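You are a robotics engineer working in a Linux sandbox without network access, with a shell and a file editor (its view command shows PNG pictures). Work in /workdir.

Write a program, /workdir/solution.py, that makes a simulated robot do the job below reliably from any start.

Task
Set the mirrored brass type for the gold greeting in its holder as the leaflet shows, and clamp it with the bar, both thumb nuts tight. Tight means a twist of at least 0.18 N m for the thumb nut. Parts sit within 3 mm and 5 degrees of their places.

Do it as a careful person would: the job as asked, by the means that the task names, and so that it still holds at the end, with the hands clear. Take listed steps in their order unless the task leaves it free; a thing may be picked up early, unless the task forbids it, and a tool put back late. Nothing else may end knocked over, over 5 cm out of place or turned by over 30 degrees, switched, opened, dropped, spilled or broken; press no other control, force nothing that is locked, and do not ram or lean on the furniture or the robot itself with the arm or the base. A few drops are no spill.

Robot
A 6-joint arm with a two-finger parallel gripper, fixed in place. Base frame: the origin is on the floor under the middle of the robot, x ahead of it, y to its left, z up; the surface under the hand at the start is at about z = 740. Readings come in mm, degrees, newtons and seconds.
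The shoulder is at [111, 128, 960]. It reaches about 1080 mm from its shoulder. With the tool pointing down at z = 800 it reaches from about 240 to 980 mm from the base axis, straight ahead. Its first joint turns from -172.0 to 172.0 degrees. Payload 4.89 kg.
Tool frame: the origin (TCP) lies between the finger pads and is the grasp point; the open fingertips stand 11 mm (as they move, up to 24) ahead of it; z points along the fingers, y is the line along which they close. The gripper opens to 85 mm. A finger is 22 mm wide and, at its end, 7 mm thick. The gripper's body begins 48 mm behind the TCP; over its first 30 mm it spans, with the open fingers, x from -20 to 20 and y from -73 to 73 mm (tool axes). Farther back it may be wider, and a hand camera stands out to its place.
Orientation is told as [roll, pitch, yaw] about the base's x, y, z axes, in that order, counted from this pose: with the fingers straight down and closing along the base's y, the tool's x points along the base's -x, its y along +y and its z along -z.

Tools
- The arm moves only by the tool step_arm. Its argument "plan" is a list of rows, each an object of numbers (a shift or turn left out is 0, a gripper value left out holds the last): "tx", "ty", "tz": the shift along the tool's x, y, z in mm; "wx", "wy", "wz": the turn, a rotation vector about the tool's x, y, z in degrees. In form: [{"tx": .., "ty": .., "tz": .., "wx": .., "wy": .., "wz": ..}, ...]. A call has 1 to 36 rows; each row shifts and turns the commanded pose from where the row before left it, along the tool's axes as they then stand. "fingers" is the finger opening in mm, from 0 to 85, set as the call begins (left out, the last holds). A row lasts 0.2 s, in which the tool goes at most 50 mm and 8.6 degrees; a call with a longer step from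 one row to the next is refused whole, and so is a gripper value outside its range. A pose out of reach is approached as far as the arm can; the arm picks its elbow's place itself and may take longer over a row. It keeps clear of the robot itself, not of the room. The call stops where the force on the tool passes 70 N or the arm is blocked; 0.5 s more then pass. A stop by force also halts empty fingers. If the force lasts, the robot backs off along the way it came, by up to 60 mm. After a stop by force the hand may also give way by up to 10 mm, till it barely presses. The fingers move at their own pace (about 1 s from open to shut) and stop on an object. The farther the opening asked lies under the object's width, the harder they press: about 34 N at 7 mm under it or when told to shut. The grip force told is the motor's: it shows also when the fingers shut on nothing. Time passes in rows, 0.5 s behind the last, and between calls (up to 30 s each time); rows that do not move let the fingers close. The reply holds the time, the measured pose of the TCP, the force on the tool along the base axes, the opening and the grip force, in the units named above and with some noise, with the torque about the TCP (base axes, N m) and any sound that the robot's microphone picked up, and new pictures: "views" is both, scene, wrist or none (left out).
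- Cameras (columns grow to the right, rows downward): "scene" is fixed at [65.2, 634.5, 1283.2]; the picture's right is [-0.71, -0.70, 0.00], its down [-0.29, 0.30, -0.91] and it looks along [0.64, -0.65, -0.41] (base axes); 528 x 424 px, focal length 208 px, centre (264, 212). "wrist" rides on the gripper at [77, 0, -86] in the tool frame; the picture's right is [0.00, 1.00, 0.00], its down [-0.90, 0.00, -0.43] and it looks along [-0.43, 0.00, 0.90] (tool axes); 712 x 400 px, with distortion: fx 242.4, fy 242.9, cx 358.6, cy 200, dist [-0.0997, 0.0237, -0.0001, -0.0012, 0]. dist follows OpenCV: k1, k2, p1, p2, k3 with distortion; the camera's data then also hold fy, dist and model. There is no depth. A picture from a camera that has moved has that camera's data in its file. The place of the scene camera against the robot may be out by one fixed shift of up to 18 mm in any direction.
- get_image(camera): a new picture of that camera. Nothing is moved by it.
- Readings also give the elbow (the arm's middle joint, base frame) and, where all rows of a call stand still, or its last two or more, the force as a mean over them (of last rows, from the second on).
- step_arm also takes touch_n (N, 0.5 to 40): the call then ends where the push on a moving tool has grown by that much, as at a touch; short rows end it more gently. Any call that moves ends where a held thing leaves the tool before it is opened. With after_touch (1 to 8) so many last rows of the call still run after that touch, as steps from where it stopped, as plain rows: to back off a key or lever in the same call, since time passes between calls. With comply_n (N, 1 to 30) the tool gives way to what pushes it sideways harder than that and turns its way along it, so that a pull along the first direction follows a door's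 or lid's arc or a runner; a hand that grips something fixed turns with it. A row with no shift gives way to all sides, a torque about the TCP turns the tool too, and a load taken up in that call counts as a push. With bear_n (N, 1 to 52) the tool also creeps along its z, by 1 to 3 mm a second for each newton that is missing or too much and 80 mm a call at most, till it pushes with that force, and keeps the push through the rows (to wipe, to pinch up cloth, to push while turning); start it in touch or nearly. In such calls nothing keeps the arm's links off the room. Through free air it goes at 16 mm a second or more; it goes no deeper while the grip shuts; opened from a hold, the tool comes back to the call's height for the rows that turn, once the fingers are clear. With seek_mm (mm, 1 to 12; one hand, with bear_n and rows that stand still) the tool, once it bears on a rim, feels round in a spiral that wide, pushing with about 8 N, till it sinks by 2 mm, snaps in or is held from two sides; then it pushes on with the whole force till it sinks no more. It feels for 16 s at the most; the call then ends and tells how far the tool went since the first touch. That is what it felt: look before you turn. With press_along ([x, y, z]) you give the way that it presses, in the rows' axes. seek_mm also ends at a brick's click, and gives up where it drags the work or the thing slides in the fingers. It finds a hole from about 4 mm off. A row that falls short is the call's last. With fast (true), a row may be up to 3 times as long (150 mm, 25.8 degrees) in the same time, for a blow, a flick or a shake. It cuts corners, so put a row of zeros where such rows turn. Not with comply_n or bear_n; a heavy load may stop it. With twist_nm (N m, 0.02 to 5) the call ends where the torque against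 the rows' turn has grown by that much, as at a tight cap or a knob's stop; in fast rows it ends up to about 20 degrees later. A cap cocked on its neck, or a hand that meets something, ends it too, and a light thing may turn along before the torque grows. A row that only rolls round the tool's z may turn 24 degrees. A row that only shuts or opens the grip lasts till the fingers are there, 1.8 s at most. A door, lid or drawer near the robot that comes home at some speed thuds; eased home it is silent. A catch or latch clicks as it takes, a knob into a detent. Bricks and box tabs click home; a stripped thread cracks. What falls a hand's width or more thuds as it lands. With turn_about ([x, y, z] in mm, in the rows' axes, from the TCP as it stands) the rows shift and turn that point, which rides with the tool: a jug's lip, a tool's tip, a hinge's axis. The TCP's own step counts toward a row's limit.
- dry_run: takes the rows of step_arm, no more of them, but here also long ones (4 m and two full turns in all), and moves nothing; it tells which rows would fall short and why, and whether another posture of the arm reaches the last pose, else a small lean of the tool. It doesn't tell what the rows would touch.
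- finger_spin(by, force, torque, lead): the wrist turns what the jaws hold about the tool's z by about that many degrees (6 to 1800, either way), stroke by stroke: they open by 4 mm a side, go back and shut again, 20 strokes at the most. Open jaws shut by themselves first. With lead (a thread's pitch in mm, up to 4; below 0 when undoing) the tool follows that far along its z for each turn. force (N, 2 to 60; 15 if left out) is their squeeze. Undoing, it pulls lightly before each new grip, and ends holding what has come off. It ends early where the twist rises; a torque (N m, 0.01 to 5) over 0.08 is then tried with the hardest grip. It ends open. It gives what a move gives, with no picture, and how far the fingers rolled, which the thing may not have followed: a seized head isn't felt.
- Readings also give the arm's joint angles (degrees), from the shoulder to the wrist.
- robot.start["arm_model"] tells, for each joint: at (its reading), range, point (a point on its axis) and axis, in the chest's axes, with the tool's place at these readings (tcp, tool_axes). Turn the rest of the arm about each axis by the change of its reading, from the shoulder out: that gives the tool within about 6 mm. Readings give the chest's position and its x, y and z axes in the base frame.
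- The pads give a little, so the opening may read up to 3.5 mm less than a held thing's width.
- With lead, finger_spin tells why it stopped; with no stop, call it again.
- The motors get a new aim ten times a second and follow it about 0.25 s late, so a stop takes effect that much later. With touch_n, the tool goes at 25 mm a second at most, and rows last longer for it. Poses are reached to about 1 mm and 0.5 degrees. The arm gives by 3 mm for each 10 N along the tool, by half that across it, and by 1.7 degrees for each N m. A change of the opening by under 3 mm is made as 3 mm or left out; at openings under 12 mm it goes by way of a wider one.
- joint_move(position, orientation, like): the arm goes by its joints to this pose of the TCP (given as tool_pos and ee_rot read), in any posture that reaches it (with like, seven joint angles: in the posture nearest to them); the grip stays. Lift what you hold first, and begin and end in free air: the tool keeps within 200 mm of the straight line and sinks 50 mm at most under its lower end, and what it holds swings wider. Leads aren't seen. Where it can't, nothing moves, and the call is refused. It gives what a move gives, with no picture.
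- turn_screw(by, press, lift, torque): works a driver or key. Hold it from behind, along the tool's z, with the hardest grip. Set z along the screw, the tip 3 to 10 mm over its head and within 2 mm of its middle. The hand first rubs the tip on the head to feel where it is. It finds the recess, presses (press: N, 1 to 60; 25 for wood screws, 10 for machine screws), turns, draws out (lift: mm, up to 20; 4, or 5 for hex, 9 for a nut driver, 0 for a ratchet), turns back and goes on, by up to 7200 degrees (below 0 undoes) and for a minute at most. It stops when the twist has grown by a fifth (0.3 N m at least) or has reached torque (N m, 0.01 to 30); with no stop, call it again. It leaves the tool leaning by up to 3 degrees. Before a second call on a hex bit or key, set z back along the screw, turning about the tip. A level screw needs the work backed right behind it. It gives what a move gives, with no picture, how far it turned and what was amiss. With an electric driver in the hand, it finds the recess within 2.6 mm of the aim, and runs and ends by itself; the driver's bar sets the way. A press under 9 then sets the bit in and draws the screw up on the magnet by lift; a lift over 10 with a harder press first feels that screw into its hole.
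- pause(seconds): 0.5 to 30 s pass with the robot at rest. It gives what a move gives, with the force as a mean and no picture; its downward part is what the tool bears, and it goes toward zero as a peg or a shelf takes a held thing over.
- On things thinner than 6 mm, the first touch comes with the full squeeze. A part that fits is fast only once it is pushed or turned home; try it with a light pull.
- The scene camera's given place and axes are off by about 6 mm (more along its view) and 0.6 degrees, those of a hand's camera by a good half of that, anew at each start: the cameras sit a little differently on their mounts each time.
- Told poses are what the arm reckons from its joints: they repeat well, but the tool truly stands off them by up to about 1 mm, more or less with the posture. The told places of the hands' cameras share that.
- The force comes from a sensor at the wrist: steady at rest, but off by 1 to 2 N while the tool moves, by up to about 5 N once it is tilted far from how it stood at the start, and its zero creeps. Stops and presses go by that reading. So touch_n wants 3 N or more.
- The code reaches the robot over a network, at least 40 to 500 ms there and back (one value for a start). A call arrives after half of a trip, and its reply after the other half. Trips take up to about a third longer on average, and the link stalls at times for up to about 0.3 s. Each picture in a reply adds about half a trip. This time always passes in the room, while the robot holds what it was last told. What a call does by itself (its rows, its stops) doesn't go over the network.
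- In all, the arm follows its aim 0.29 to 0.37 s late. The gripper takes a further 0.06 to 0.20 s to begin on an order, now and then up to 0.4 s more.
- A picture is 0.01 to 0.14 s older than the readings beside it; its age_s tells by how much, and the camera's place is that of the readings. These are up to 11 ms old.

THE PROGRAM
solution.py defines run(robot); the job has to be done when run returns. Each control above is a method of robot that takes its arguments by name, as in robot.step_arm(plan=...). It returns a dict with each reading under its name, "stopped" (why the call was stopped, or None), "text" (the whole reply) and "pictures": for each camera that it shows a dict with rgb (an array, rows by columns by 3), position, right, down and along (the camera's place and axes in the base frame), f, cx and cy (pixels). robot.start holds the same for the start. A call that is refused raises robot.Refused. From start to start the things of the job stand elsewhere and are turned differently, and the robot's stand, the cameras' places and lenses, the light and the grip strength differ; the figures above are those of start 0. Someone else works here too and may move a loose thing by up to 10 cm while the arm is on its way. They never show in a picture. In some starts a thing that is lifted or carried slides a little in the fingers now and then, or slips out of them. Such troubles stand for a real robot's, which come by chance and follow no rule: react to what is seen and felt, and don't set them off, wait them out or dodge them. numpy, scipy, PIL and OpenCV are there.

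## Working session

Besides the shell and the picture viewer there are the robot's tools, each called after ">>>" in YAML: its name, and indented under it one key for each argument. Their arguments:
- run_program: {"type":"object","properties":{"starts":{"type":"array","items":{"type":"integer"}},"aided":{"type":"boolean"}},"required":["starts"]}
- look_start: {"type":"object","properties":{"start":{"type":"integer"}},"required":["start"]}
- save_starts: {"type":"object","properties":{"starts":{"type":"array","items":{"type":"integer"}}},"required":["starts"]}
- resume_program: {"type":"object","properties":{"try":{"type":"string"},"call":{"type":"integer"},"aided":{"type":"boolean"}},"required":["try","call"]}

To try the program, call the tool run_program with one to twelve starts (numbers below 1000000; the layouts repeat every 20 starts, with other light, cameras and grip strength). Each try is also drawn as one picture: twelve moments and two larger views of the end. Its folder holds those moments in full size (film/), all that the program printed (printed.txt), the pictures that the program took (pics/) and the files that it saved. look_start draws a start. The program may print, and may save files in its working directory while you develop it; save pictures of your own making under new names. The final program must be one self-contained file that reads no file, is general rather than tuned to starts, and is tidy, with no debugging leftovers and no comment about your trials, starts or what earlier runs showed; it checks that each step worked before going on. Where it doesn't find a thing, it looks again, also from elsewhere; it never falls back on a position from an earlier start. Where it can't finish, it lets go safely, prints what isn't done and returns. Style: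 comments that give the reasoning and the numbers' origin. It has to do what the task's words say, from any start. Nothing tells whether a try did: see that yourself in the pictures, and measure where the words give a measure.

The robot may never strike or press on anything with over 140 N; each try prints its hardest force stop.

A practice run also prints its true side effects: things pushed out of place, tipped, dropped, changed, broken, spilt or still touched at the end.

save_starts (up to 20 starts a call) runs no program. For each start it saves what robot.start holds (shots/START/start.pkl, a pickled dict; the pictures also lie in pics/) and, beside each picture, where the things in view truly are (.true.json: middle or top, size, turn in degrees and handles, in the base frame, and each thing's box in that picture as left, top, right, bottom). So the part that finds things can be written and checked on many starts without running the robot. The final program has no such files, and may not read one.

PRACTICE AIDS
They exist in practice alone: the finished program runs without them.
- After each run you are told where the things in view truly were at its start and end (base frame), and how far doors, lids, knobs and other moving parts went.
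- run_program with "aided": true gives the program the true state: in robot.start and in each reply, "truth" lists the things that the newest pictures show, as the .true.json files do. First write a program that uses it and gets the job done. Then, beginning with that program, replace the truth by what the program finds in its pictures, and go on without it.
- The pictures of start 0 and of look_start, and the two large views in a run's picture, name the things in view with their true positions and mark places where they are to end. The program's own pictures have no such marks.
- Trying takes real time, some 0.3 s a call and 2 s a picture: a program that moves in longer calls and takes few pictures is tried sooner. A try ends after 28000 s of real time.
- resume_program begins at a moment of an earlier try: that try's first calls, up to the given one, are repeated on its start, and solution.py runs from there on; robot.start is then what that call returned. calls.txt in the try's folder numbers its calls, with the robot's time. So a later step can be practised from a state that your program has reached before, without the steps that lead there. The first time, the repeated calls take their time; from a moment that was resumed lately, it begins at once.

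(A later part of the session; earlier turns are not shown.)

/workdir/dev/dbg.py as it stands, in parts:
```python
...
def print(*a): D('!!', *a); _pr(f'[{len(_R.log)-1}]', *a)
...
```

>>> run_program:
  starts: [512,513,514,515,516,517,518,519,520,521,522,523]

```text
start 512: the program ran to its end; ended at 1070 s after 284 calls; force stops 0; side effects: none; picture: runs/056_start512/film.png
truly, at the start (base frame, mm): type holder middle [553.0, -430.0, 760.0], turned 163.0 degrees; brass star block middle [515.0, -205.0, 763.0], turned -97.0 degrees; letter w block middle [529.0, -86.0, 763.0], turned -97.0 degrees; letter i block middle [678.0, -224.0, 763.0], turned -97.0 degrees; letter t block middle [597.0, -214.0, 763.0], turned -97.0 degrees; letter h block middle [685.0, -164.0, 763.0], turned -97.0 degrees; letter l block middle [611.0, -95.0, 763.0], turned -97.0 degrees; letter o block middle [604.0, -155.0, 763.0], turned -97.0 degrees; letter v block middle [536.0, -26.0, 763.0], turned -97.0 degrees; letter e block middle [692.0, -104.0, 763.0], turned -97.0 degrees; brass heart block middle [522.0, -145.0, 763.0], turned -97.0 degrees; clamp bar middle [606.0, -617.0, 764.0], turned -3.0 degrees; thumb nut middle [697.0, -661.0, 755.0], turned -47.0 degrees; thumb nut middle [654.0, -563.0, 751.0], turned -169.0 degrees
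truly, at the end (base frame, mm): type holder middle [553.0, -430.0, 760.0], turned 163.0 degrees; brass star block middle [495.0, -435.0, 768.0], turned 163.0 degrees; letter w block middle [525.0, -444.0, 768.0], turned 163.0 degrees; letter i block middle [549.0, -452.0, 768.0], turned 163.0 degrees; letter t block middle [569.0, -458.0, 768.0], turned 163.0 degrees; letter h block middle [594.0, -466.0, 768.0], turned 163.0 degrees; letter l block middle [507.0, -392.0, 768.0], turned 163.0 degrees; letter o block middle [531.0, -399.0, 768.0], turned 163.0 degrees; letter v block middle [558.0, -408.0, 768.0], turned 163.0 degrees; letter e block middle [581.0, -415.0, 768.0], turned 162.0 degrees; brass heart block middle [607.0, -423.0, 768.0], turned 162.0 degrees; clamp bar middle [554.0, -429.0, 765.0], turned -17.0 degrees; thumb nut middle [453.0, -398.0, 776.0], turned -70.0 degrees; thumb nut middle [653.0, -461.0, 776.0], turned 115.0 degrees; clamp board middle [605.0, -647.0, 749.0], turned -93.0 degrees; leaflet middle [868.0, -429.0, 873.0], turned -92.0 degrees
Setback: the first nut is not where it was
The type is set and clamped, both nuts tight.

start 513: the program ran to its end; ended at 1004 s after 269 calls; force stops 0; side effects: none; picture: runs/056_start513/film.png
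truly, at the start (base frame, mm): type holder middle [608.0, 310.0, 760.0], turned -40.0 degrees; brass star block middle [455.0, 420.0, 763.0], turned -41.0 degrees; letter w block middle [365.0, 499.0, 763.0], turned -41.0 degrees; letter i block middle [563.0, 544.0, 763.0], turned -41.0 degrees; letter t block middle [509.0, 482.0, 763.0], turned -41.0 degrees; letter h block middle [518.0, 583.0, 763.0], turned -41.0 degrees; letter l block middle [419.0, 561.0, 763.0], turned -41.0 degrees; letter o block middle [464.0, 521.0, 763.0], turned -41.0 degrees; letter v block middle [320.0, 538.0, 763.0], turned -41.0 degrees; letter e block middle [473.0, 623.0, 763.0], turned -41.0 degrees; brass heart block middle [410.0, 460.0, 763.0], turned -41.0 degrees; clamp bar middle [800.0, 196.0, 764.0], turned 45.0 degrees; thumb nut middle [824.0, 295.0, 752.0], turned 146.0 degrees; thumb nut middle [849.0, 337.0, 746.0], turned 145.0 degrees; clamp board middle [821.0, 175.0, 749.0], turned -45.0 degrees
truly, at the end (base frame, mm): type holder middle [608.0, 310.0, 760.0], turned -40.0 degrees; brass star block middle [553.0, 327.0, 768.0], turned 140.0 degrees; letter w block middle [576.0, 307.0, 768.0], turned 140.0 degrees; letter i block middle [596.0, 291.0, 768.0], turned 140.0 degrees; letter t block middle [611.0, 278.0, 768.0], turned 139.0 degrees; letter h block middle [632.0, 260.0, 768.0], turned 140.0 degrees; letter l block middle [580.0, 362.0, 768.0], turned 140.0 degrees; letter o block middle [600.0, 346.0, 768.0], turned 140.0 degrees; letter v block middle [621.0, 328.0, 768.0], turned 140.0 degrees; letter e block middle [640.0, 312.0, 768.0], turned 139.0 degrees; brass heart block middle [660.0, 295.0, 768.0], turned 140.0 degrees; clamp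 bar middle [609.0, 310.0, 765.0], turned -40.0 degrees; thumb nut middle [528.0, 378.0, 776.0], turned -138.0 degrees; thumb nut middle [688.0, 242.0, 776.0], turned -14.0 degrees; clamp board middle [821.0, 175.0, 749.0], turned -45.0 degrees; leaflet middle [821.0, 558.0, 873.0], turned -45.0 degrees
The type is set and clamped, both nuts tight.

start 514: the program ran to its end; ended at 1081 s after 275 calls; force stops 0; side effects: none; picture: runs/056_start514/film.png
truly, at the start (base frame, mm): type holder middle [557.0, -287.0, 760.0], turned -2.0 degrees; brass star block middle [514.0, -149.0, 763.0], turned -81.0 degrees; letter w block middle [495.0, -30.0, 763.0], turned -81.0 degrees; letter i block middle [676.0, -123.0, 763.0], turned -81.0 degrees; letter t block middle [595.0, -136.0, 763.0], turned -81.0 degrees; letter h block middle [667.0, -64.0, 763.0], turned -81.0 degrees; letter l block middle [576.0, -17.0, 763.0], turned -81.0 degrees; letter o block middle [586.0, -77.0, 763.0], turned -81.0 degrees; letter v block middle [486.0, 29.0, 763.0], turned -81.0 degrees; letter e block middle [657.0, -4.0, 763.0], turned -81.0 degrees; brass heart block middle [505.0, -90.0, 763.0], turned -81.0 degrees; clamp bar middle [625.0, -565.0, 764.0], turned -5.0 degrees; thumb nut middle [551.0, -658.0, 755.0], turned 179.0 degrees; thumb nut middle [706.0, -529.0, 755.0], turned -130.0 degrees; clamp board middle [622.0, -594.0, 749.0], turned -95.0 degrees
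truly, at the end (base frame, mm): type holder middle [557.0, -287.0, 760.0], turned -2.0 degrees; brass star block middle [503.0, -308.0, 768.0], turned 178.0 degrees; letter w block middle [533.0, -309.0, 768.0], turned 178.0 degrees; letter i block middle [559.0, -310.0, 768.0], turned 178.0 degrees; letter t block middle [579.0, -310.0, 768.0], turned 178.0 degrees; letter h block middle [606.0, -311.0, 768.0], turned 178.0 degrees; letter l block middle [502.0, -263.0, 768.0], turned 178.0 degrees; letter o block middle [527.0, -264.0, 768.0], turned 178.0 degrees; letter v block middle [555.0, -265.0, 768.0], turned 178.0 degrees; letter e block middle [580.0, -266.0, 768.0], turned 178.0 degrees; brass heart block middle [607.0, -267.0, 768.0], turned 178.0 degrees; clamp bar middle [557.0, -287.0, 765.0], turned -2.0 degrees; thumb nut middle [452.0, -284.0, 776.0], turned -145.0 degrees; thumb nut middle [662.0, -291.0, 776.0], turned -176.0 degrees; type board middle [581.0, -47.0, 746.0], turned -81.0 degrees; leaflet middle [874.0, -400.0, 873.0], turned -91.0 degrees
Setback: stopped in row 9: the held thing left the tool; the commanded pose is now the measured one
The type is set and clamped, both nuts tight.

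start 515: the program ran to its end; ended at 933 s after 260 calls; force stops 0; side effects: none; picture: runs/056_start515/film.png
truly, at the start (base frame, mm): type holder middle [582.0, -218.0, 760.0], turned -26.0 degrees; brass star block middle [548.0, -30.0, 763.0], turned -78.0 degrees; letter w block middle [523.0, 87.0, 763.0], turned -78.0 degrees; letter i block middle [709.0, 4.0, 763.0], turned -78.0 degrees; letter t block middle [629.0, -13.0, 763.0], turned -78.0 degrees; letter h block middle [696.0, 63.0, 763.0], turned -78.0 degrees; letter l block middle [479.0, 210.0, 756.0], turned 113.0 degrees; letter o block middle [616.0, 46.0, 763.0], turned -78.0 degrees; letter v block middle [511.0, 146.0, 763.0], turned -78.0 degrees; letter e block middle [684.0, 122.0, 763.0], turned -78.0 degrees; brass heart block middle [536.0, 29.0, 763.0], turned -78.0 degrees; clamp bar middle [625.0, -430.0, 764.0], turned -2.0 degrees; thumb nut middle [719.0, -506.0, 755.0], turned -6.0 degrees; thumb nut middle [624.0, -491.0, 755.0], turned 74.0 degrees; letter k block middle [591.0, 163.0, 763.0], turned -78.0 degrees; type board middle [610.0, 75.0, 746.0], turned -78.0 degrees
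truly, at the end (base frame, mm): type holder middle [582.0, -218.0, 760.0], turned -26.0 degrees; brass star block middle [524.0, -215.0, 768.0], turned 154.0 degrees; letter w block middle [552.0, -228.0, 768.0], turned 154.0 degrees; letter i block middle [575.0, -239.0, 768.0], turned 154.0 degrees; letter t block middle [593.0, -248.0, 768.0], turned 154.0 degrees; letter h block middle [617.0, -260.0, 768.0], turned 154.0 degrees; letter l block middle [542.0, -174.0, 768.0], turned 154.0 degrees; letter o block middle [565.0, -185.0, 768.0], turned 154.0 degrees; letter v block middle [590.0, -197.0, 768.0], turned 154.0 degrees; letter e block middle [612.0, -208.0, 768.0], turned 154.0 degrees; brass heart block middle [636.0, -220.0, 768.0], turned 154.0 degrees; clamp bar middle [582.0, -217.0, 765.0], turned -26.0 degrees; thumb nut middle [677.0, -264.0, 776.0], turned -102.0 degrees; thumb nut middle [488.0, -172.0, 776.0], turned 110.0 degrees; leaflet middle [870.0, -210.0, 873.0], turned -90.0 degrees; clamp board middle [624.0, -460.0, 749.0], turned -92.0 degrees
The type is set and clamped, both nuts tight.

start 516: the program ran to its end; ended at 1028 s after 290 calls; force stops 0; side effects: none; picture: runs/056_start516/film.png
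truly, at the start (base frame, mm): type holder middle [737.0, 303.0, 760.0], turned 40.0 degrees; brass star block middle [559.0, 360.0, 763.0], turned -53.0 degrees; letter w block middle [486.0, 456.0, 763.0], turned -53.0 degrees; letter i block middle [690.0, 460.0, 763.0], turned -53.0 degrees; letter t block middle [624.0, 410.0, 763.0], turned -53.0 degrees; letter h block middle [653.0, 507.0, 763.0], turned -53.0 degrees; letter l block middle [552.0, 505.0, 763.0], turned -53.0 degrees; letter o block middle [588.0, 458.0, 763.0], turned -53.0 degrees; letter v block middle [450.0, 504.0, 763.0], turned -53.0 degrees; letter e block middle [617.0, 555.0, 763.0], turned -53.0 degrees; brass heart block middle [523.0, 408.0, 763.0], turned -53.0 degrees; clamp bar middle [944.0, 140.0, 764.0], turned 43.0 degrees; orange t-shirt middle [214.0, 735.0, 776.0], its own corners (two of the hem, then the upper outer ends) [[273.0, 682.0, 745.0], [216.0, 727.0, 745.0], [249.0, 839.0, 745.0], [198.0, 641.0, 745.0]], the middle of its top edge [171.0, 810.0, 749.0], 20% lying open; garment tub middle [223.0, 739.0, 782.0], turned 45.0 degrees; letter k block middle [515.0, 553.0, 763.0], turned -53.0 degrees
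truly, at the end (base frame, mm): type holder middle [737.0, 303.0, 760.0], turned 40.0 degrees; brass star block middle [710.0, 252.0, 768.0], turned -140.0 degrees; letter w block middle [734.0, 271.0, 768.0], turned -140.0 degrees; letter i block middle [753.0, 288.0, 768.0], turned -140.0 degrees; letter t block middle [769.0, 301.0, 768.0], turned -140.0 degrees; letter h block middle [789.0, 318.0, 768.0], turned -140.0 degrees; letter l block middle [680.0, 285.0, 768.0], turned -140.0 degrees; letter o block middle [699.0, 301.0, 768.0], turned -140.0 degrees; letter v block middle [720.0, 319.0, 768.0], turned -140.0 degrees; letter e block middle [740.0, 335.0, 768.0], turned -140.0 degrees; brass heart block middle [760.0, 352.0, 768.0], turned -140.0 degrees; clamp bar middle [736.0, 304.0, 765.0], turned 40.0 degrees; thumb nut middle [817.0, 371.0, 776.0], turned -135.0 degrees; thumb nut middle [656.0, 236.0, 776.0], turned 60.0 degrees; leaflet middle [951.0, 487.0, 873.0], turned -45.0 degrees; type board middle [570.0, 482.0, 746.0], turned -53.0 degrees
Setback: the I met something above its place
Setback: stopped in row 3: the held thing left the tool; the commanded pose is now the measured one
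The type is set and clamped, both nuts tight.

start 517: the program ran to its end; ended at 1107 s after 308 calls; force stops 0; side effects: none; picture: runs/056_start517/film.png
truly, at the start (base frame, mm): type holder middle [682.0, 314.0, 760.0], turned -25.0 degrees; brass star block middle [470.0, 393.0, 763.0], turned -45.0 degrees; letter w block middle [385.0, 479.0, 763.0], turned -45.0 degrees; letter i block middle [586.0, 509.0, 763.0], turned -45.0 degrees; letter t block middle [528.0, 451.0, 763.0], turned -45.0 degrees; letter h block middle [544.0, 551.0, 763.0], turned -45.0 degrees; letter l block middle [444.0, 536.0, 763.0], turned -45.0 degrees; letter o block middle [486.0, 494.0, 763.0], turned -45.0 degrees; letter v block middle [343.0, 521.0, 763.0], turned -45.0 degrees; letter e block middle [502.0, 594.0, 763.0], turned -45.0 degrees; brass heart block middle [428.0, 436.0, 763.0], turned -45.0 degrees; clamp bar middle [831.0, 173.0, 764.0], turned 45.0 degrees; thumb nut middle [974.0, 213.0, 753.0], turned -74.0 degrees; thumb nut middle [876.0, 90.0, 755.0], turned 54.0 degrees; type board middle [465.0, 515.0, 746.0], turned -45.0 degrees; letter k block middle [401.0, 579.0, 763.0], turned -45.0 degrees
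truly, at the end (base frame, mm): type holder middle [682.0, 314.0, 760.0], turned -25.0 degrees; brass star block middle [624.0, 316.0, 768.0], turned 155.0 degrees; letter w block middle [652.0, 304.0, 768.0], turned 155.0 degrees; letter i block middle [675.0, 293.0, 768.0], turned 155.0 degrees; letter t block middle [694.0, 285.0, 768.0], turned 155.0 degrees; letter h block middle [719.0, 273.0, 768.0], turned 155.0 degrees; letter l block middle [641.0, 358.0, 768.0], turned 155.0 degrees; letter o block middle [664.0, 348.0, 768.0], turned 155.0 degrees; letter v block middle [689.0, 336.0, 768.0], turned 155.0 degrees; letter e block middle [712.0, 325.0, 768.0], turned 155.0 degrees; brass heart block middle [736.0, 314.0, 768.0], turned 155.0 degrees; clamp bar middle [683.0, 315.0, 765.0], turned -25.0 degrees; thumb nut middle [778.0, 271.0, 776.0], turned 178.0 degrees; thumb nut middle [587.0, 358.0, 776.0], turned 99.0 degrees; leaflet middle [814.0, 547.0, 873.0], turned -48.0 degrees; clamp board middle [852.0, 152.0, 749.0], turned -45.0 degrees
Setback: stopped in row 3: the held thing left the tool; the commanded pose is now the measured one
Setback: stopped in row 3: the held thing left the tool; the commanded pose is now the measured one
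Setback: stopped in row 3: the held thing left the tool; the commanded pose is now the measured one
The type is set and clamped, both nuts tight.

start 518: the program ran to its end; ended at 949 s after 260 calls; force stops 0; side effects: none; picture: runs/056_start518/film.png
truly, at the start (base frame, mm): type holder middle [594.0, -308.0, 760.0], turned 110.0 degrees; brass star block middle [499.0, -92.0, 763.0], turned -98.0 degrees; letter w block middle [516.0, 27.0, 763.0], turned -98.0 degrees; letter i block middle [661.0, -115.0, 763.0], turned -98.0 degrees; letter t block middle [580.0, -104.0, 763.0], turned -98.0 degrees; letter h block middle [670.0, -56.0, 763.0], turned -98.0 degrees; letter l block middle [597.0, 15.0, 763.0], turned -98.0 degrees; letter o block middle [589.0, -44.0, 763.0], turned -98.0 degrees; letter v block middle [525.0, 86.0, 763.0], turned -98.0 degrees; letter e block middle [678.0, 3.0, 763.0], turned -98.0 degrees; brass heart block middle [508.0, -33.0, 763.0], turned -98.0 degrees; clamp bar middle [610.0, -515.0, 764.0], turned 1.0 degrees; thumb nut middle [576.0, -618.0, 755.0], turned 119.0 degrees; thumb nut middle [671.0, -605.0, 755.0], turned 12.0 degrees; clamp board middle [611.0, -545.0, 749.0], turned -89.0 degrees
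truly, at the end (base frame, mm): type holder middle [594.0, -308.0, 760.0], turned 110.0 degrees; brass star block middle [555.0, -266.0, 768.0], turned 110.0 degrees; letter w block middle [565.0, -295.0, 768.0], turned 110.0 degrees; letter i block middle [574.0, -319.0, 768.0], turned 110.0 degrees; letter t block middle [582.0, -338.0, 768.0], turned 110.0 degrees; letter h block middle [591.0, -363.0, 768.0], turned 110.0 degrees; letter l block middle [596.0, -249.0, 768.0], turned 110.0 degrees; letter o block middle [605.0, -272.0, 768.0], turned 110.0 degrees; letter v block middle [615.0, -298.0, 768.0], turned 110.0 degrees; letter e block middle [623.0, -322.0, 768.0], turned 110.0 degrees; brass heart block middle [632.0, -347.0, 768.0], turned 110.0 degrees; clamp bar middle [595.0, -309.0, 765.0], turned -70.0 degrees; thumb nut middle [558.0, -210.0, 776.0], turned 150.0 degrees; thumb nut middle [631.0, -407.0, 776.0], turned -88.0 degrees; leaflet middle [862.0, -308.0, 873.0], turned -87.0 degrees; clamp board middle [611.0, -545.0, 749.0], turned -89.0 degrees
The type is set and clamped, both nuts tight.

start 519: the program ran to its end; ended at 983 s after 291 calls; force stops 0; side effects: none; picture: runs/056_start519/film.png
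truly, at the start (base frame, mm): type holder middle [714.0, 191.0, 760.0], turned -91.0 degrees; brass star block middle [560.0, 324.0, 763.0], turned -35.0 degrees; letter w block middle [462.0, 394.0, 763.0], turned -35.0 degrees; letter i block middle [655.0, 458.0, 763.0], turned -35.0 degrees; letter t block middle [608.0, 391.0, 763.0], turned -35.0 degrees; letter h block middle [606.0, 492.0, 763.0], turned -35.0 degrees; letter l block middle [510.0, 460.0, 763.0], turned -35.0 degrees; letter o block middle [444.0, 567.0, 756.0], turned 147.0 degrees; letter v block middle [414.0, 428.0, 763.0], turned -35.0 degrees; letter e block middle [558.0, 527.0, 763.0], turned -35.0 degrees; brass heart block middle [511.0, 359.0, 763.0], turned -35.0 degrees; clamp bar middle [906.0, 104.0, 764.0], turned 49.0 degrees; thumb nut middle [942.0, 62.0, 755.0], turned 41.0 degrees; thumb nut middle [948.0, 215.0, 755.0], turned 83.0 degrees
truly, at the end (base frame, mm): type holder middle [714.0, 191.0, 760.0], turned -91.0 degrees; brass star block middle [736.0, 137.0, 768.0], turned -91.0 degrees; letter w block middle [736.0, 167.0, 768.0], turned -91.0 degrees; letter i block middle [736.0, 193.0, 768.0], turned -91.0 degrees; letter t block middle [736.0, 213.0, 768.0], turned -91.0 degrees; letter h block middle [737.0, 240.0, 768.0], turned -91.0 degrees; letter l block middle [691.0, 136.0, 768.0], turned -91.0 degrees; letter o block middle [691.0, 161.0, 768.0], turned 89.0 degrees; letter v block middle [691.0, 189.0, 768.0], turned -91.0 degrees; letter e block middle [692.0, 214.0, 768.0], turned -91.0 degrees; brass heart block middle [692.0, 240.0, 768.0], turned -91.0 degrees; clamp bar middle [713.0, 191.0, 765.0], turned 89.0 degrees; thumb nut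 middle [712.0, 86.0, 776.0], turned 71.0 degrees; thumb nut middle [716.0, 296.0, 776.0], turned -15.0 degrees; clamp board middle [929.0, 84.0, 749.0], turned -41.0 degrees; leaflet middle [941.0, 427.0, 873.0], turned -44.0 degrees
Setback: the first nut is not in the fingers
Setback: the second nut went down past the start of the thread
The type is set and clamped, both nuts tight.

start 520: the program ran to its end; ended at 1061 s after 301 calls; force stops 0; side effects: none; picture: runs/056_start520/film.png
truly, at the start (base frame, mm): type holder middle [686.0, 180.0, 760.0], turned 17.0 degrees; brass star block middle [510.0, 228.0, 756.0], turned -132.0 degrees; letter w block middle [441.0, 377.0, 763.0], turned -45.0 degrees; letter i block middle [434.0, 304.0, 756.0], turned 43.0 degrees; letter t block middle [583.0, 350.0, 763.0], turned -45.0 degrees; letter h block middle [599.0, 450.0, 763.0], turned -45.0 degrees; letter l block middle [499.0, 435.0, 763.0], turned -45.0 degrees; letter o block middle [541.0, 392.0, 763.0], turned -45.0 degrees; letter v block middle [398.0, 419.0, 763.0], turned -45.0 degrees; letter e block middle [556.0, 493.0, 763.0], turned -45.0 degrees; brass heart block middle [483.0, 334.0, 763.0], turned -45.0 degrees; clamp bar middle [874.0, 49.0, 764.0], turned 44.0 degrees; thumb nut middle [883.0, 135.0, 751.0], turned -102.0 degrees; thumb nut middle [1034.0, 71.0, 752.0], turned 170.0 degrees; letter k block middle [456.0, 477.0, 763.0], turned -45.0 degrees; letter a block middle [514.0, 535.0, 763.0], turned -45.0 degrees
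truly, at the end (base frame, mm): type holder middle [686.0, 180.0, 760.0], turned 17.0 degrees; brass star block middle [642.0, 143.0, 768.0], turned -163.0 degrees; letter w block middle [671.0, 152.0, 768.0], turned -163.0 degrees; letter i block middle [695.0, 160.0, 768.0], turned -163.0 degrees; letter t block middle [715.0, 166.0, 768.0], turned -163.0 degrees; letter h block middle [741.0, 173.0, 768.0], turned -164.0 degrees; letter l block middle [627.0, 186.0, 768.0], turned -163.0 degrees; letter o block middle [651.0, 193.0, 768.0], turned -163.0 degrees; letter v block middle [678.0, 201.0, 768.0], turned -163.0 degrees; letter e block middle [702.0, 208.0, 768.0], turned -163.0 degrees; brass heart block middle [727.0, 216.0, 768.0], turned -163.0 degrees; clamp bar middle [686.0, 181.0, 765.0], turned 17.0 degrees; thumb nut middle [586.0, 150.0, 776.0], turned -42.0 degrees; thumb nut middle [787.0, 211.0, 776.0], turned 76.0 degrees; leaflet middle [910.0, 398.0, 873.0], turned -45.0 degrees; clamp board middle [894.0, 28.0, 749.0], turned -46.0 degrees
Setback: stopped in row 4: the held thing left the tool; the commanded pose is now the measured one
Setback: stopped in row 4: the held thing left the tool; the commanded pose is now the measured one
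The type is set and clamped, both nuts tight.

start 521: the program ran to its end; ended at 1047 s after 289 calls; force stops 0; side effects: none; picture: runs/056_start521/film.png
truly, at the start (base frame, mm): type holder middle [666.0, 190.0, 760.0], turned 35.0 degrees; brass star block middle [505.0, 256.0, 763.0], turned -55.0 degrees; letter w block middle [436.0, 355.0, 763.0], turned -55.0 degrees; letter i block middle [639.0, 351.0, 763.0], turned -55.0 degrees; letter t block middle [572.0, 304.0, 763.0], turned -55.0 degrees; letter h block middle [605.0, 400.0, 763.0], turned -55.0 degrees; letter l block middle [503.0, 402.0, 763.0], turned -55.0 degrees; letter o block middle [538.0, 353.0, 763.0], turned -55.0 degrees; letter v block middle [402.0, 404.0, 763.0], turned -55.0 degrees; letter e block middle [570.0, 449.0, 763.0], turned -55.0 degrees; brass heart block middle [471.0, 306.0, 763.0], turned -55.0 degrees; clamp bar middle [862.0, 61.0, 764.0], turned 43.0 degrees; thumb nut middle [1020.0, 110.0, 746.0], turned 78.0 degrees; thumb nut middle [926.0, 197.0, 746.0], turned 139.0 degrees; letter k block middle [469.0, 451.0, 763.0], turned -55.0 degrees; letter a block middle [536.0, 498.0, 763.0], turned -55.0 degrees
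truly, at the end (base frame, mm): type holder middle [666.0, 190.0, 760.0], turned 35.0 degrees; brass star block middle [635.0, 141.0, 768.0], turned -145.0 degrees; letter w block middle [660.0, 159.0, 768.0], turned -145.0 degrees; letter i block middle [681.0, 174.0, 768.0], turned -145.0 degrees; letter t block middle [698.0, 185.0, 768.0], turned -145.0 degrees; letter h block middle [720.0, 201.0, 768.0], turned -145.0 degrees; letter l block middle [608.0, 177.0, 768.0], turned -145.0 degrees; letter o block middle [628.0, 191.0, 768.0], turned -145.0 degrees; letter v block middle [651.0, 207.0, 768.0], turned -145.0 degrees; letter e block middle [672.0, 222.0, 768.0], turned -145.0 degrees; brass heart block middle [694.0, 237.0, 768.0], turned -145.0 degrees; clamp bar middle [666.0, 191.0, 765.0], turned 35.0 degrees; thumb nut middle [580.0, 130.0, 776.0], turned 32.0 degrees; thumb nut middle [752.0, 250.0, 776.0], turned -7.0 degrees; type board middle [521.0, 377.0, 746.0], turned -55.0 degrees; leaflet middle [905.0, 396.0, 873.0], turned -45.0 degrees
Setback: the first nut is not in the fingers
The type is set and clamped, both nuts tight.

start 522: the program ran to its end; ended at 935 s after 258 calls; force stops 0; side effects: none; picture: runs/056_start522/film.png
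truly, at the start (base frame, mm): type holder middle [682.0, 309.0, 760.0], turned 75.0 degrees; brass star block middle [485.0, 430.0, 763.0], turned -45.0 degrees; letter w block middle [401.0, 516.0, 763.0], turned -45.0 degrees; letter i block middle [601.0, 546.0, 763.0], turned -45.0 degrees; letter t block middle [543.0, 488.0, 763.0], turned -45.0 degrees; letter h block middle [559.0, 589.0, 763.0], turned -45.0 degrees; letter l block middle [459.0, 573.0, 763.0], turned -45.0 degrees; letter o block middle [501.0, 531.0, 763.0], turned -45.0 degrees; letter v block middle [358.0, 558.0, 763.0], turned -45.0 degrees; letter e block middle [517.0, 631.0, 763.0], turned -45.0 degrees; brass heart block middle [443.0, 473.0, 763.0], turned -45.0 degrees; clamp bar middle [866.0, 209.0, 764.0], turned 45.0 degrees; thumb nut middle [883.0, 94.0, 755.0], turned 102.0 degrees; thumb nut middle [907.0, 310.0, 755.0], turned -42.0 degrees
truly, at the end (base frame, mm): type holder middle [682.0, 309.0, 760.0], turned 75.0 degrees; brass star block middle [690.0, 252.0, 768.0], turned -105.0 degrees; letter w block middle [698.0, 281.0, 768.0], turned -105.0 degrees; letter i block middle [704.0, 306.0, 768.0], turned -105.0 degrees; letter t block middle [710.0, 326.0, 768.0], turned -105.0 degrees; letter h block middle [717.0, 352.0, 768.0], turned -105.0 degrees; letter l block middle [646.0, 261.0, 768.0], turned -105.0 degrees; letter o block middle [653.0, 286.0, 768.0], turned -105.0 degrees; letter v block middle [660.0, 313.0, 768.0], turned -105.0 degrees; letter e block middle [667.0, 337.0, 768.0], turned -105.0 degrees; brass heart block middle [674.0, 362.0, 768.0], turned -105.0 degrees; clamp bar middle [682.0, 309.0, 765.0], turned 75.0 degrees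; thumb nut middle [655.0, 208.0, 776.0], turned 121.0 degrees; thumb nut middle [710.0, 410.0, 776.0], turned -141.0 degrees; clamp board middle [887.0, 187.0, 749.0], turned -45.0 degrees; leaflet middle [875.0, 552.0, 873.0], turned -42.0 degrees
The type is set and clamped, both nuts tight.

start 523: the program ran to its end; ended at 1072 s after 318 calls; force stops 0; side effects: none; picture: runs/056_start523/film.png
truly, at the start (base frame, mm): type holder middle [663.0, 270.0, 760.0], turned -149.0 degrees; brass star block middle [528.0, 351.0, 763.0], turned -39.0 degrees; letter w block middle [435.0, 427.0, 763.0], turned -39.0 degrees; letter i block middle [632.0, 479.0, 763.0], turned -39.0 degrees; letter t block middle [580.0, 415.0, 763.0], turned -39.0 degrees; letter h block middle [586.0, 517.0, 763.0], turned -39.0 degrees; letter l block middle [487.0, 491.0, 763.0], turned -39.0 degrees; letter o block middle [534.0, 453.0, 763.0], turned -39.0 degrees; letter v block middle [389.0, 465.0, 763.0], turned -39.0 degrees; letter e block middle [539.0, 554.0, 763.0], turned -39.0 degrees; brass heart block middle [482.0, 389.0, 763.0], turned -39.0 degrees; clamp bar middle [881.0, 133.0, 764.0], turned 46.0 degrees; thumb nut middle [1008.0, 132.0, 755.0], turned -34.0 degrees; thumb nut middle [971.0, 77.0, 755.0], turned 146.0 degrees; letter k block middle [441.0, 529.0, 763.0], turned -39.0 degrees; orange t-shirt middle [143.0, 735.0, 776.0], its own corners (two of the hem, then the upper outer ends) [[203.0, 682.0, 745.0], [146.0, 727.0, 745.0], [178.0, 839.0, 745.0], [128.0, 641.0, 745.0]], the middle of its top edge [100.0, 810.0, 749.0], 20% lying open
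truly, at the end (base frame, mm): type holder middle [663.0, 270.0, 760.0], turned -149.0 degrees; brass star block middle [629.0, 223.0, 768.0], turned -149.0 degrees; letter w block middle [655.0, 239.0, 768.0], turned -149.0 degrees; letter i block middle [677.0, 253.0, 768.0], turned -149.0 degrees; letter t block middle [694.0, 263.0, 768.0], turned -149.0 degrees; letter h block middle [717.0, 277.0, 768.0], turned -149.0 degrees; letter l block middle [604.0, 261.0, 768.0], turned -149.0 degrees; letter o block middle [625.0, 274.0, 768.0], turned -149.0 degrees; letter v block middle [649.0, 288.0, 768.0], turned -149.0 degrees; letter e block middle [671.0, 301.0, 768.0], turned -149.0 degrees; brass heart block middle [694.0, 315.0, 768.0], turned -149.0 degrees; clamp bar middle [662.0, 271.0, 765.0], turned 31.0 degrees; thumb nut middle [753.0, 324.0, 776.0], turned -140.0 degrees; thumb nut middle [573.0, 216.0, 776.0], turned 30.0 degrees; type board middle [510.0, 472.0, 746.0], turned -39.0 degrees; leaflet middle [905.0, 466.0, 873.0], turned -45.0 degrees
Setback: stopped in row 5: the held thing left the tool; the commanded pose is now the measured one
Setback: stopped in row 4: the held thing left the tool; the commanded pose is now the measured one
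The type is set and clamped, both nuts tight.
```

```bash
cd /workdir; ls runs/056_start519 runs/056_start519/film | head -40; tail -22 runs/056_start519/calls.txt | cut -c1-220
cat > /tmp/chk.py <<'E'
import numpy as np
W={'star':25,'W':36,'I':15,'T':26,'H':28,'L':21,'O':29,'V':27,'E':23,'heart':30}
D={512:"553 -430 163|495 -435 163|525 -444 163|549 -452 163|569 -458 163|594 -466 163|507 -392 163|531 -399 163|558 -408 163|581 -415 162|607 -423 162|554 -429 -17|453 -398 0|653 -461 0",
513:"608 310 -40|553 327 140|576 307 140|596 291 140|611 278 139|632 260 140|580 362 140|600 346 140|621 328 140|640 312 139|660 295 140|609 310 -40|528 378 0|688 242 0",
514:"557 -287 -2|503 -308 178|533 -309 178|559 -310 178|579 -310 178|606 -311 178|502 -263 178|527 -264 178|555 -265 178|580 -266 178|607 -267 178|557 -287 -2|452 -284 0|662 -291 0",
515:"582 -218 -26|524 -215 154|552 -228 154|575 -239 154|593 -248 154|617 -260 154|542 -174 154|565 -185 154|590 -197 154|612 -208 154|636 -220 154|582 -217 -26|677 -264 0|488 -172 0",
516:"737 303 40|710 252 -140|734 271 -140|753 288 -140|769 301 -140|789 318 -140|680 285 -140|699 301 -140|720 319 -140|740 335 -140|760 352 -140|736 304 40|817 371 0|656 236 0",
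517:"682 314 -25|624 316 155|652 304 155|675 293 155|694 285 155|719 273 155|641 358 155|664 348 155|689 336 155|712 325 155|736 314 155|683 315 -25|778 271 0|587 358 0",
518:"594 -308 110|555 -266 110|565 -295 110|574 -319 110|582 -338 110|591 -363 110|596 -249 110|605 -272 110|615 -298 110|623 -322 110|632 -347 110|595 -309 -70|558 -210 0|631 -407 0",
519:"714 191 -91|736 137 -91|736 167 -91|736 193 -91|736 213 -91|737 240 -91|691 136 -91|691 161 89|691 189 -91|692 214 -91|692 240 -91|713 191 89|712 86 0|716 296 0",
520:"686 180 17|642 143 -163|671 152 -163|695 160 -163|715 166 -163|741 173 -164|627 186 -163|651 193 -163|678 201 -163|702 208 -163|727 216 -163|686 181 17|586 150 0|787 211 0",
521:"666 190 35|635 141 -145|660 159 -145|681 174 -145|698 185 -145|720 201 -145|608 177 -145|628 191 -145|651 207 -145|672 222 -145|694 237 -145|666 191 35|580 130 0|752 250 0",
522:"682 309 75|690 252 -105|698 281 -105|704 306 -105|710 326 -105|717 352 -105|646 261 -105|653 286 -105|660 313 -105|667 337 -105|674 362 -105|682 309 75|655 208 0|710 410 0",
523:"663 270 -149|629 223 -149|655 239 -149|677 253 -149|694 263 -149|717 277 -149|604 261 -149|625 274 -149|649 288 -149|671 301 -149|694 315 -149|662 271 31|753 324 0|573 216 0"}
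for k,s in D.items():
    r=np.array([x.split() for x in s.split('|')],float); h=r[0]; yaw=h[2]+180*round((r[1,2]-h[2])/180)
    c,sn=np.cos(np.radians(yaw)),np.sin(np.radians(yaw)); L=(r[1:,:2]-h[:2])@np.array([[c,-sn],[sn,c]])
    P=[]
    for side,ns in((1,list(W)[:5]),(-1,list(W)[5:])):
        e=65.5
        for n in ns: P.append((e-W[n]/2,side*22.5)); e-=W[n]
    P+=[(0,0),(105*np.sign(L[11,0]),0),(105*np.sign(L[12,0]),0)]
    d=np.linalg.norm(L-P,axis=1); a=np.abs((r[1:12,2]-yaw+90)%180-90)
    print(k,'worst mm %.1f'%d.max(),'worst deg',a.max())
E
python3 /tmp/chk.py
```

```text
runs/056_start519:
calls.txt
film
film.png
pics
printed.txt
solution.py

runs/056_start519/film:
00_0s.png
01_27s.png
02_83s.png
03_105s.png
04_149s.png
05_188s.png
06_263s.png
07_334s.png
08_460s.png
09_660s.png
10_894s.png
11_983s.png
270 929.6 s step_arm
271 932.5 s step_arm
272 933.7 s step_arm
273 935.4 s step_arm
274 937.5 s step_arm
275 939.6 s step_arm
276 942.1 s step_arm
277 943.8 s step_arm
278 945.5 s step_arm
279 948.6 s step_arm
280 949.9 s step_arm
281 951.6 s step_arm
282 953.7 s step_arm
283 955.8 s step_arm
284 959.1 s step_arm
285 960.8 s step_arm
286 962.5 s step_arm
287 964.3 s step_arm
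288 969.7 s step_arm
289 975.7 s step_arm
290 981.1 s step_arm
291 982.7 s step_arm
512 worst mm 1.4 worst deg 1.0
513 worst mm 1.0 worst deg 1.0
514 worst mm 1.0 worst deg 0.0
515 worst mm 1.0 worst deg 0.0
516 worst mm 1.4 worst deg 0.0
517 worst mm 1.6 worst deg 0.0
518 worst mm 1.4 worst deg 0.0
519 worst mm 1.4 worst deg 0.0
520 worst mm 1.0 worst deg 1.0
521 worst mm 1.0 worst deg 0.0
522 worst mm 1.1 worst deg 0.0
523 worst mm 1.4 worst deg 0.0
```

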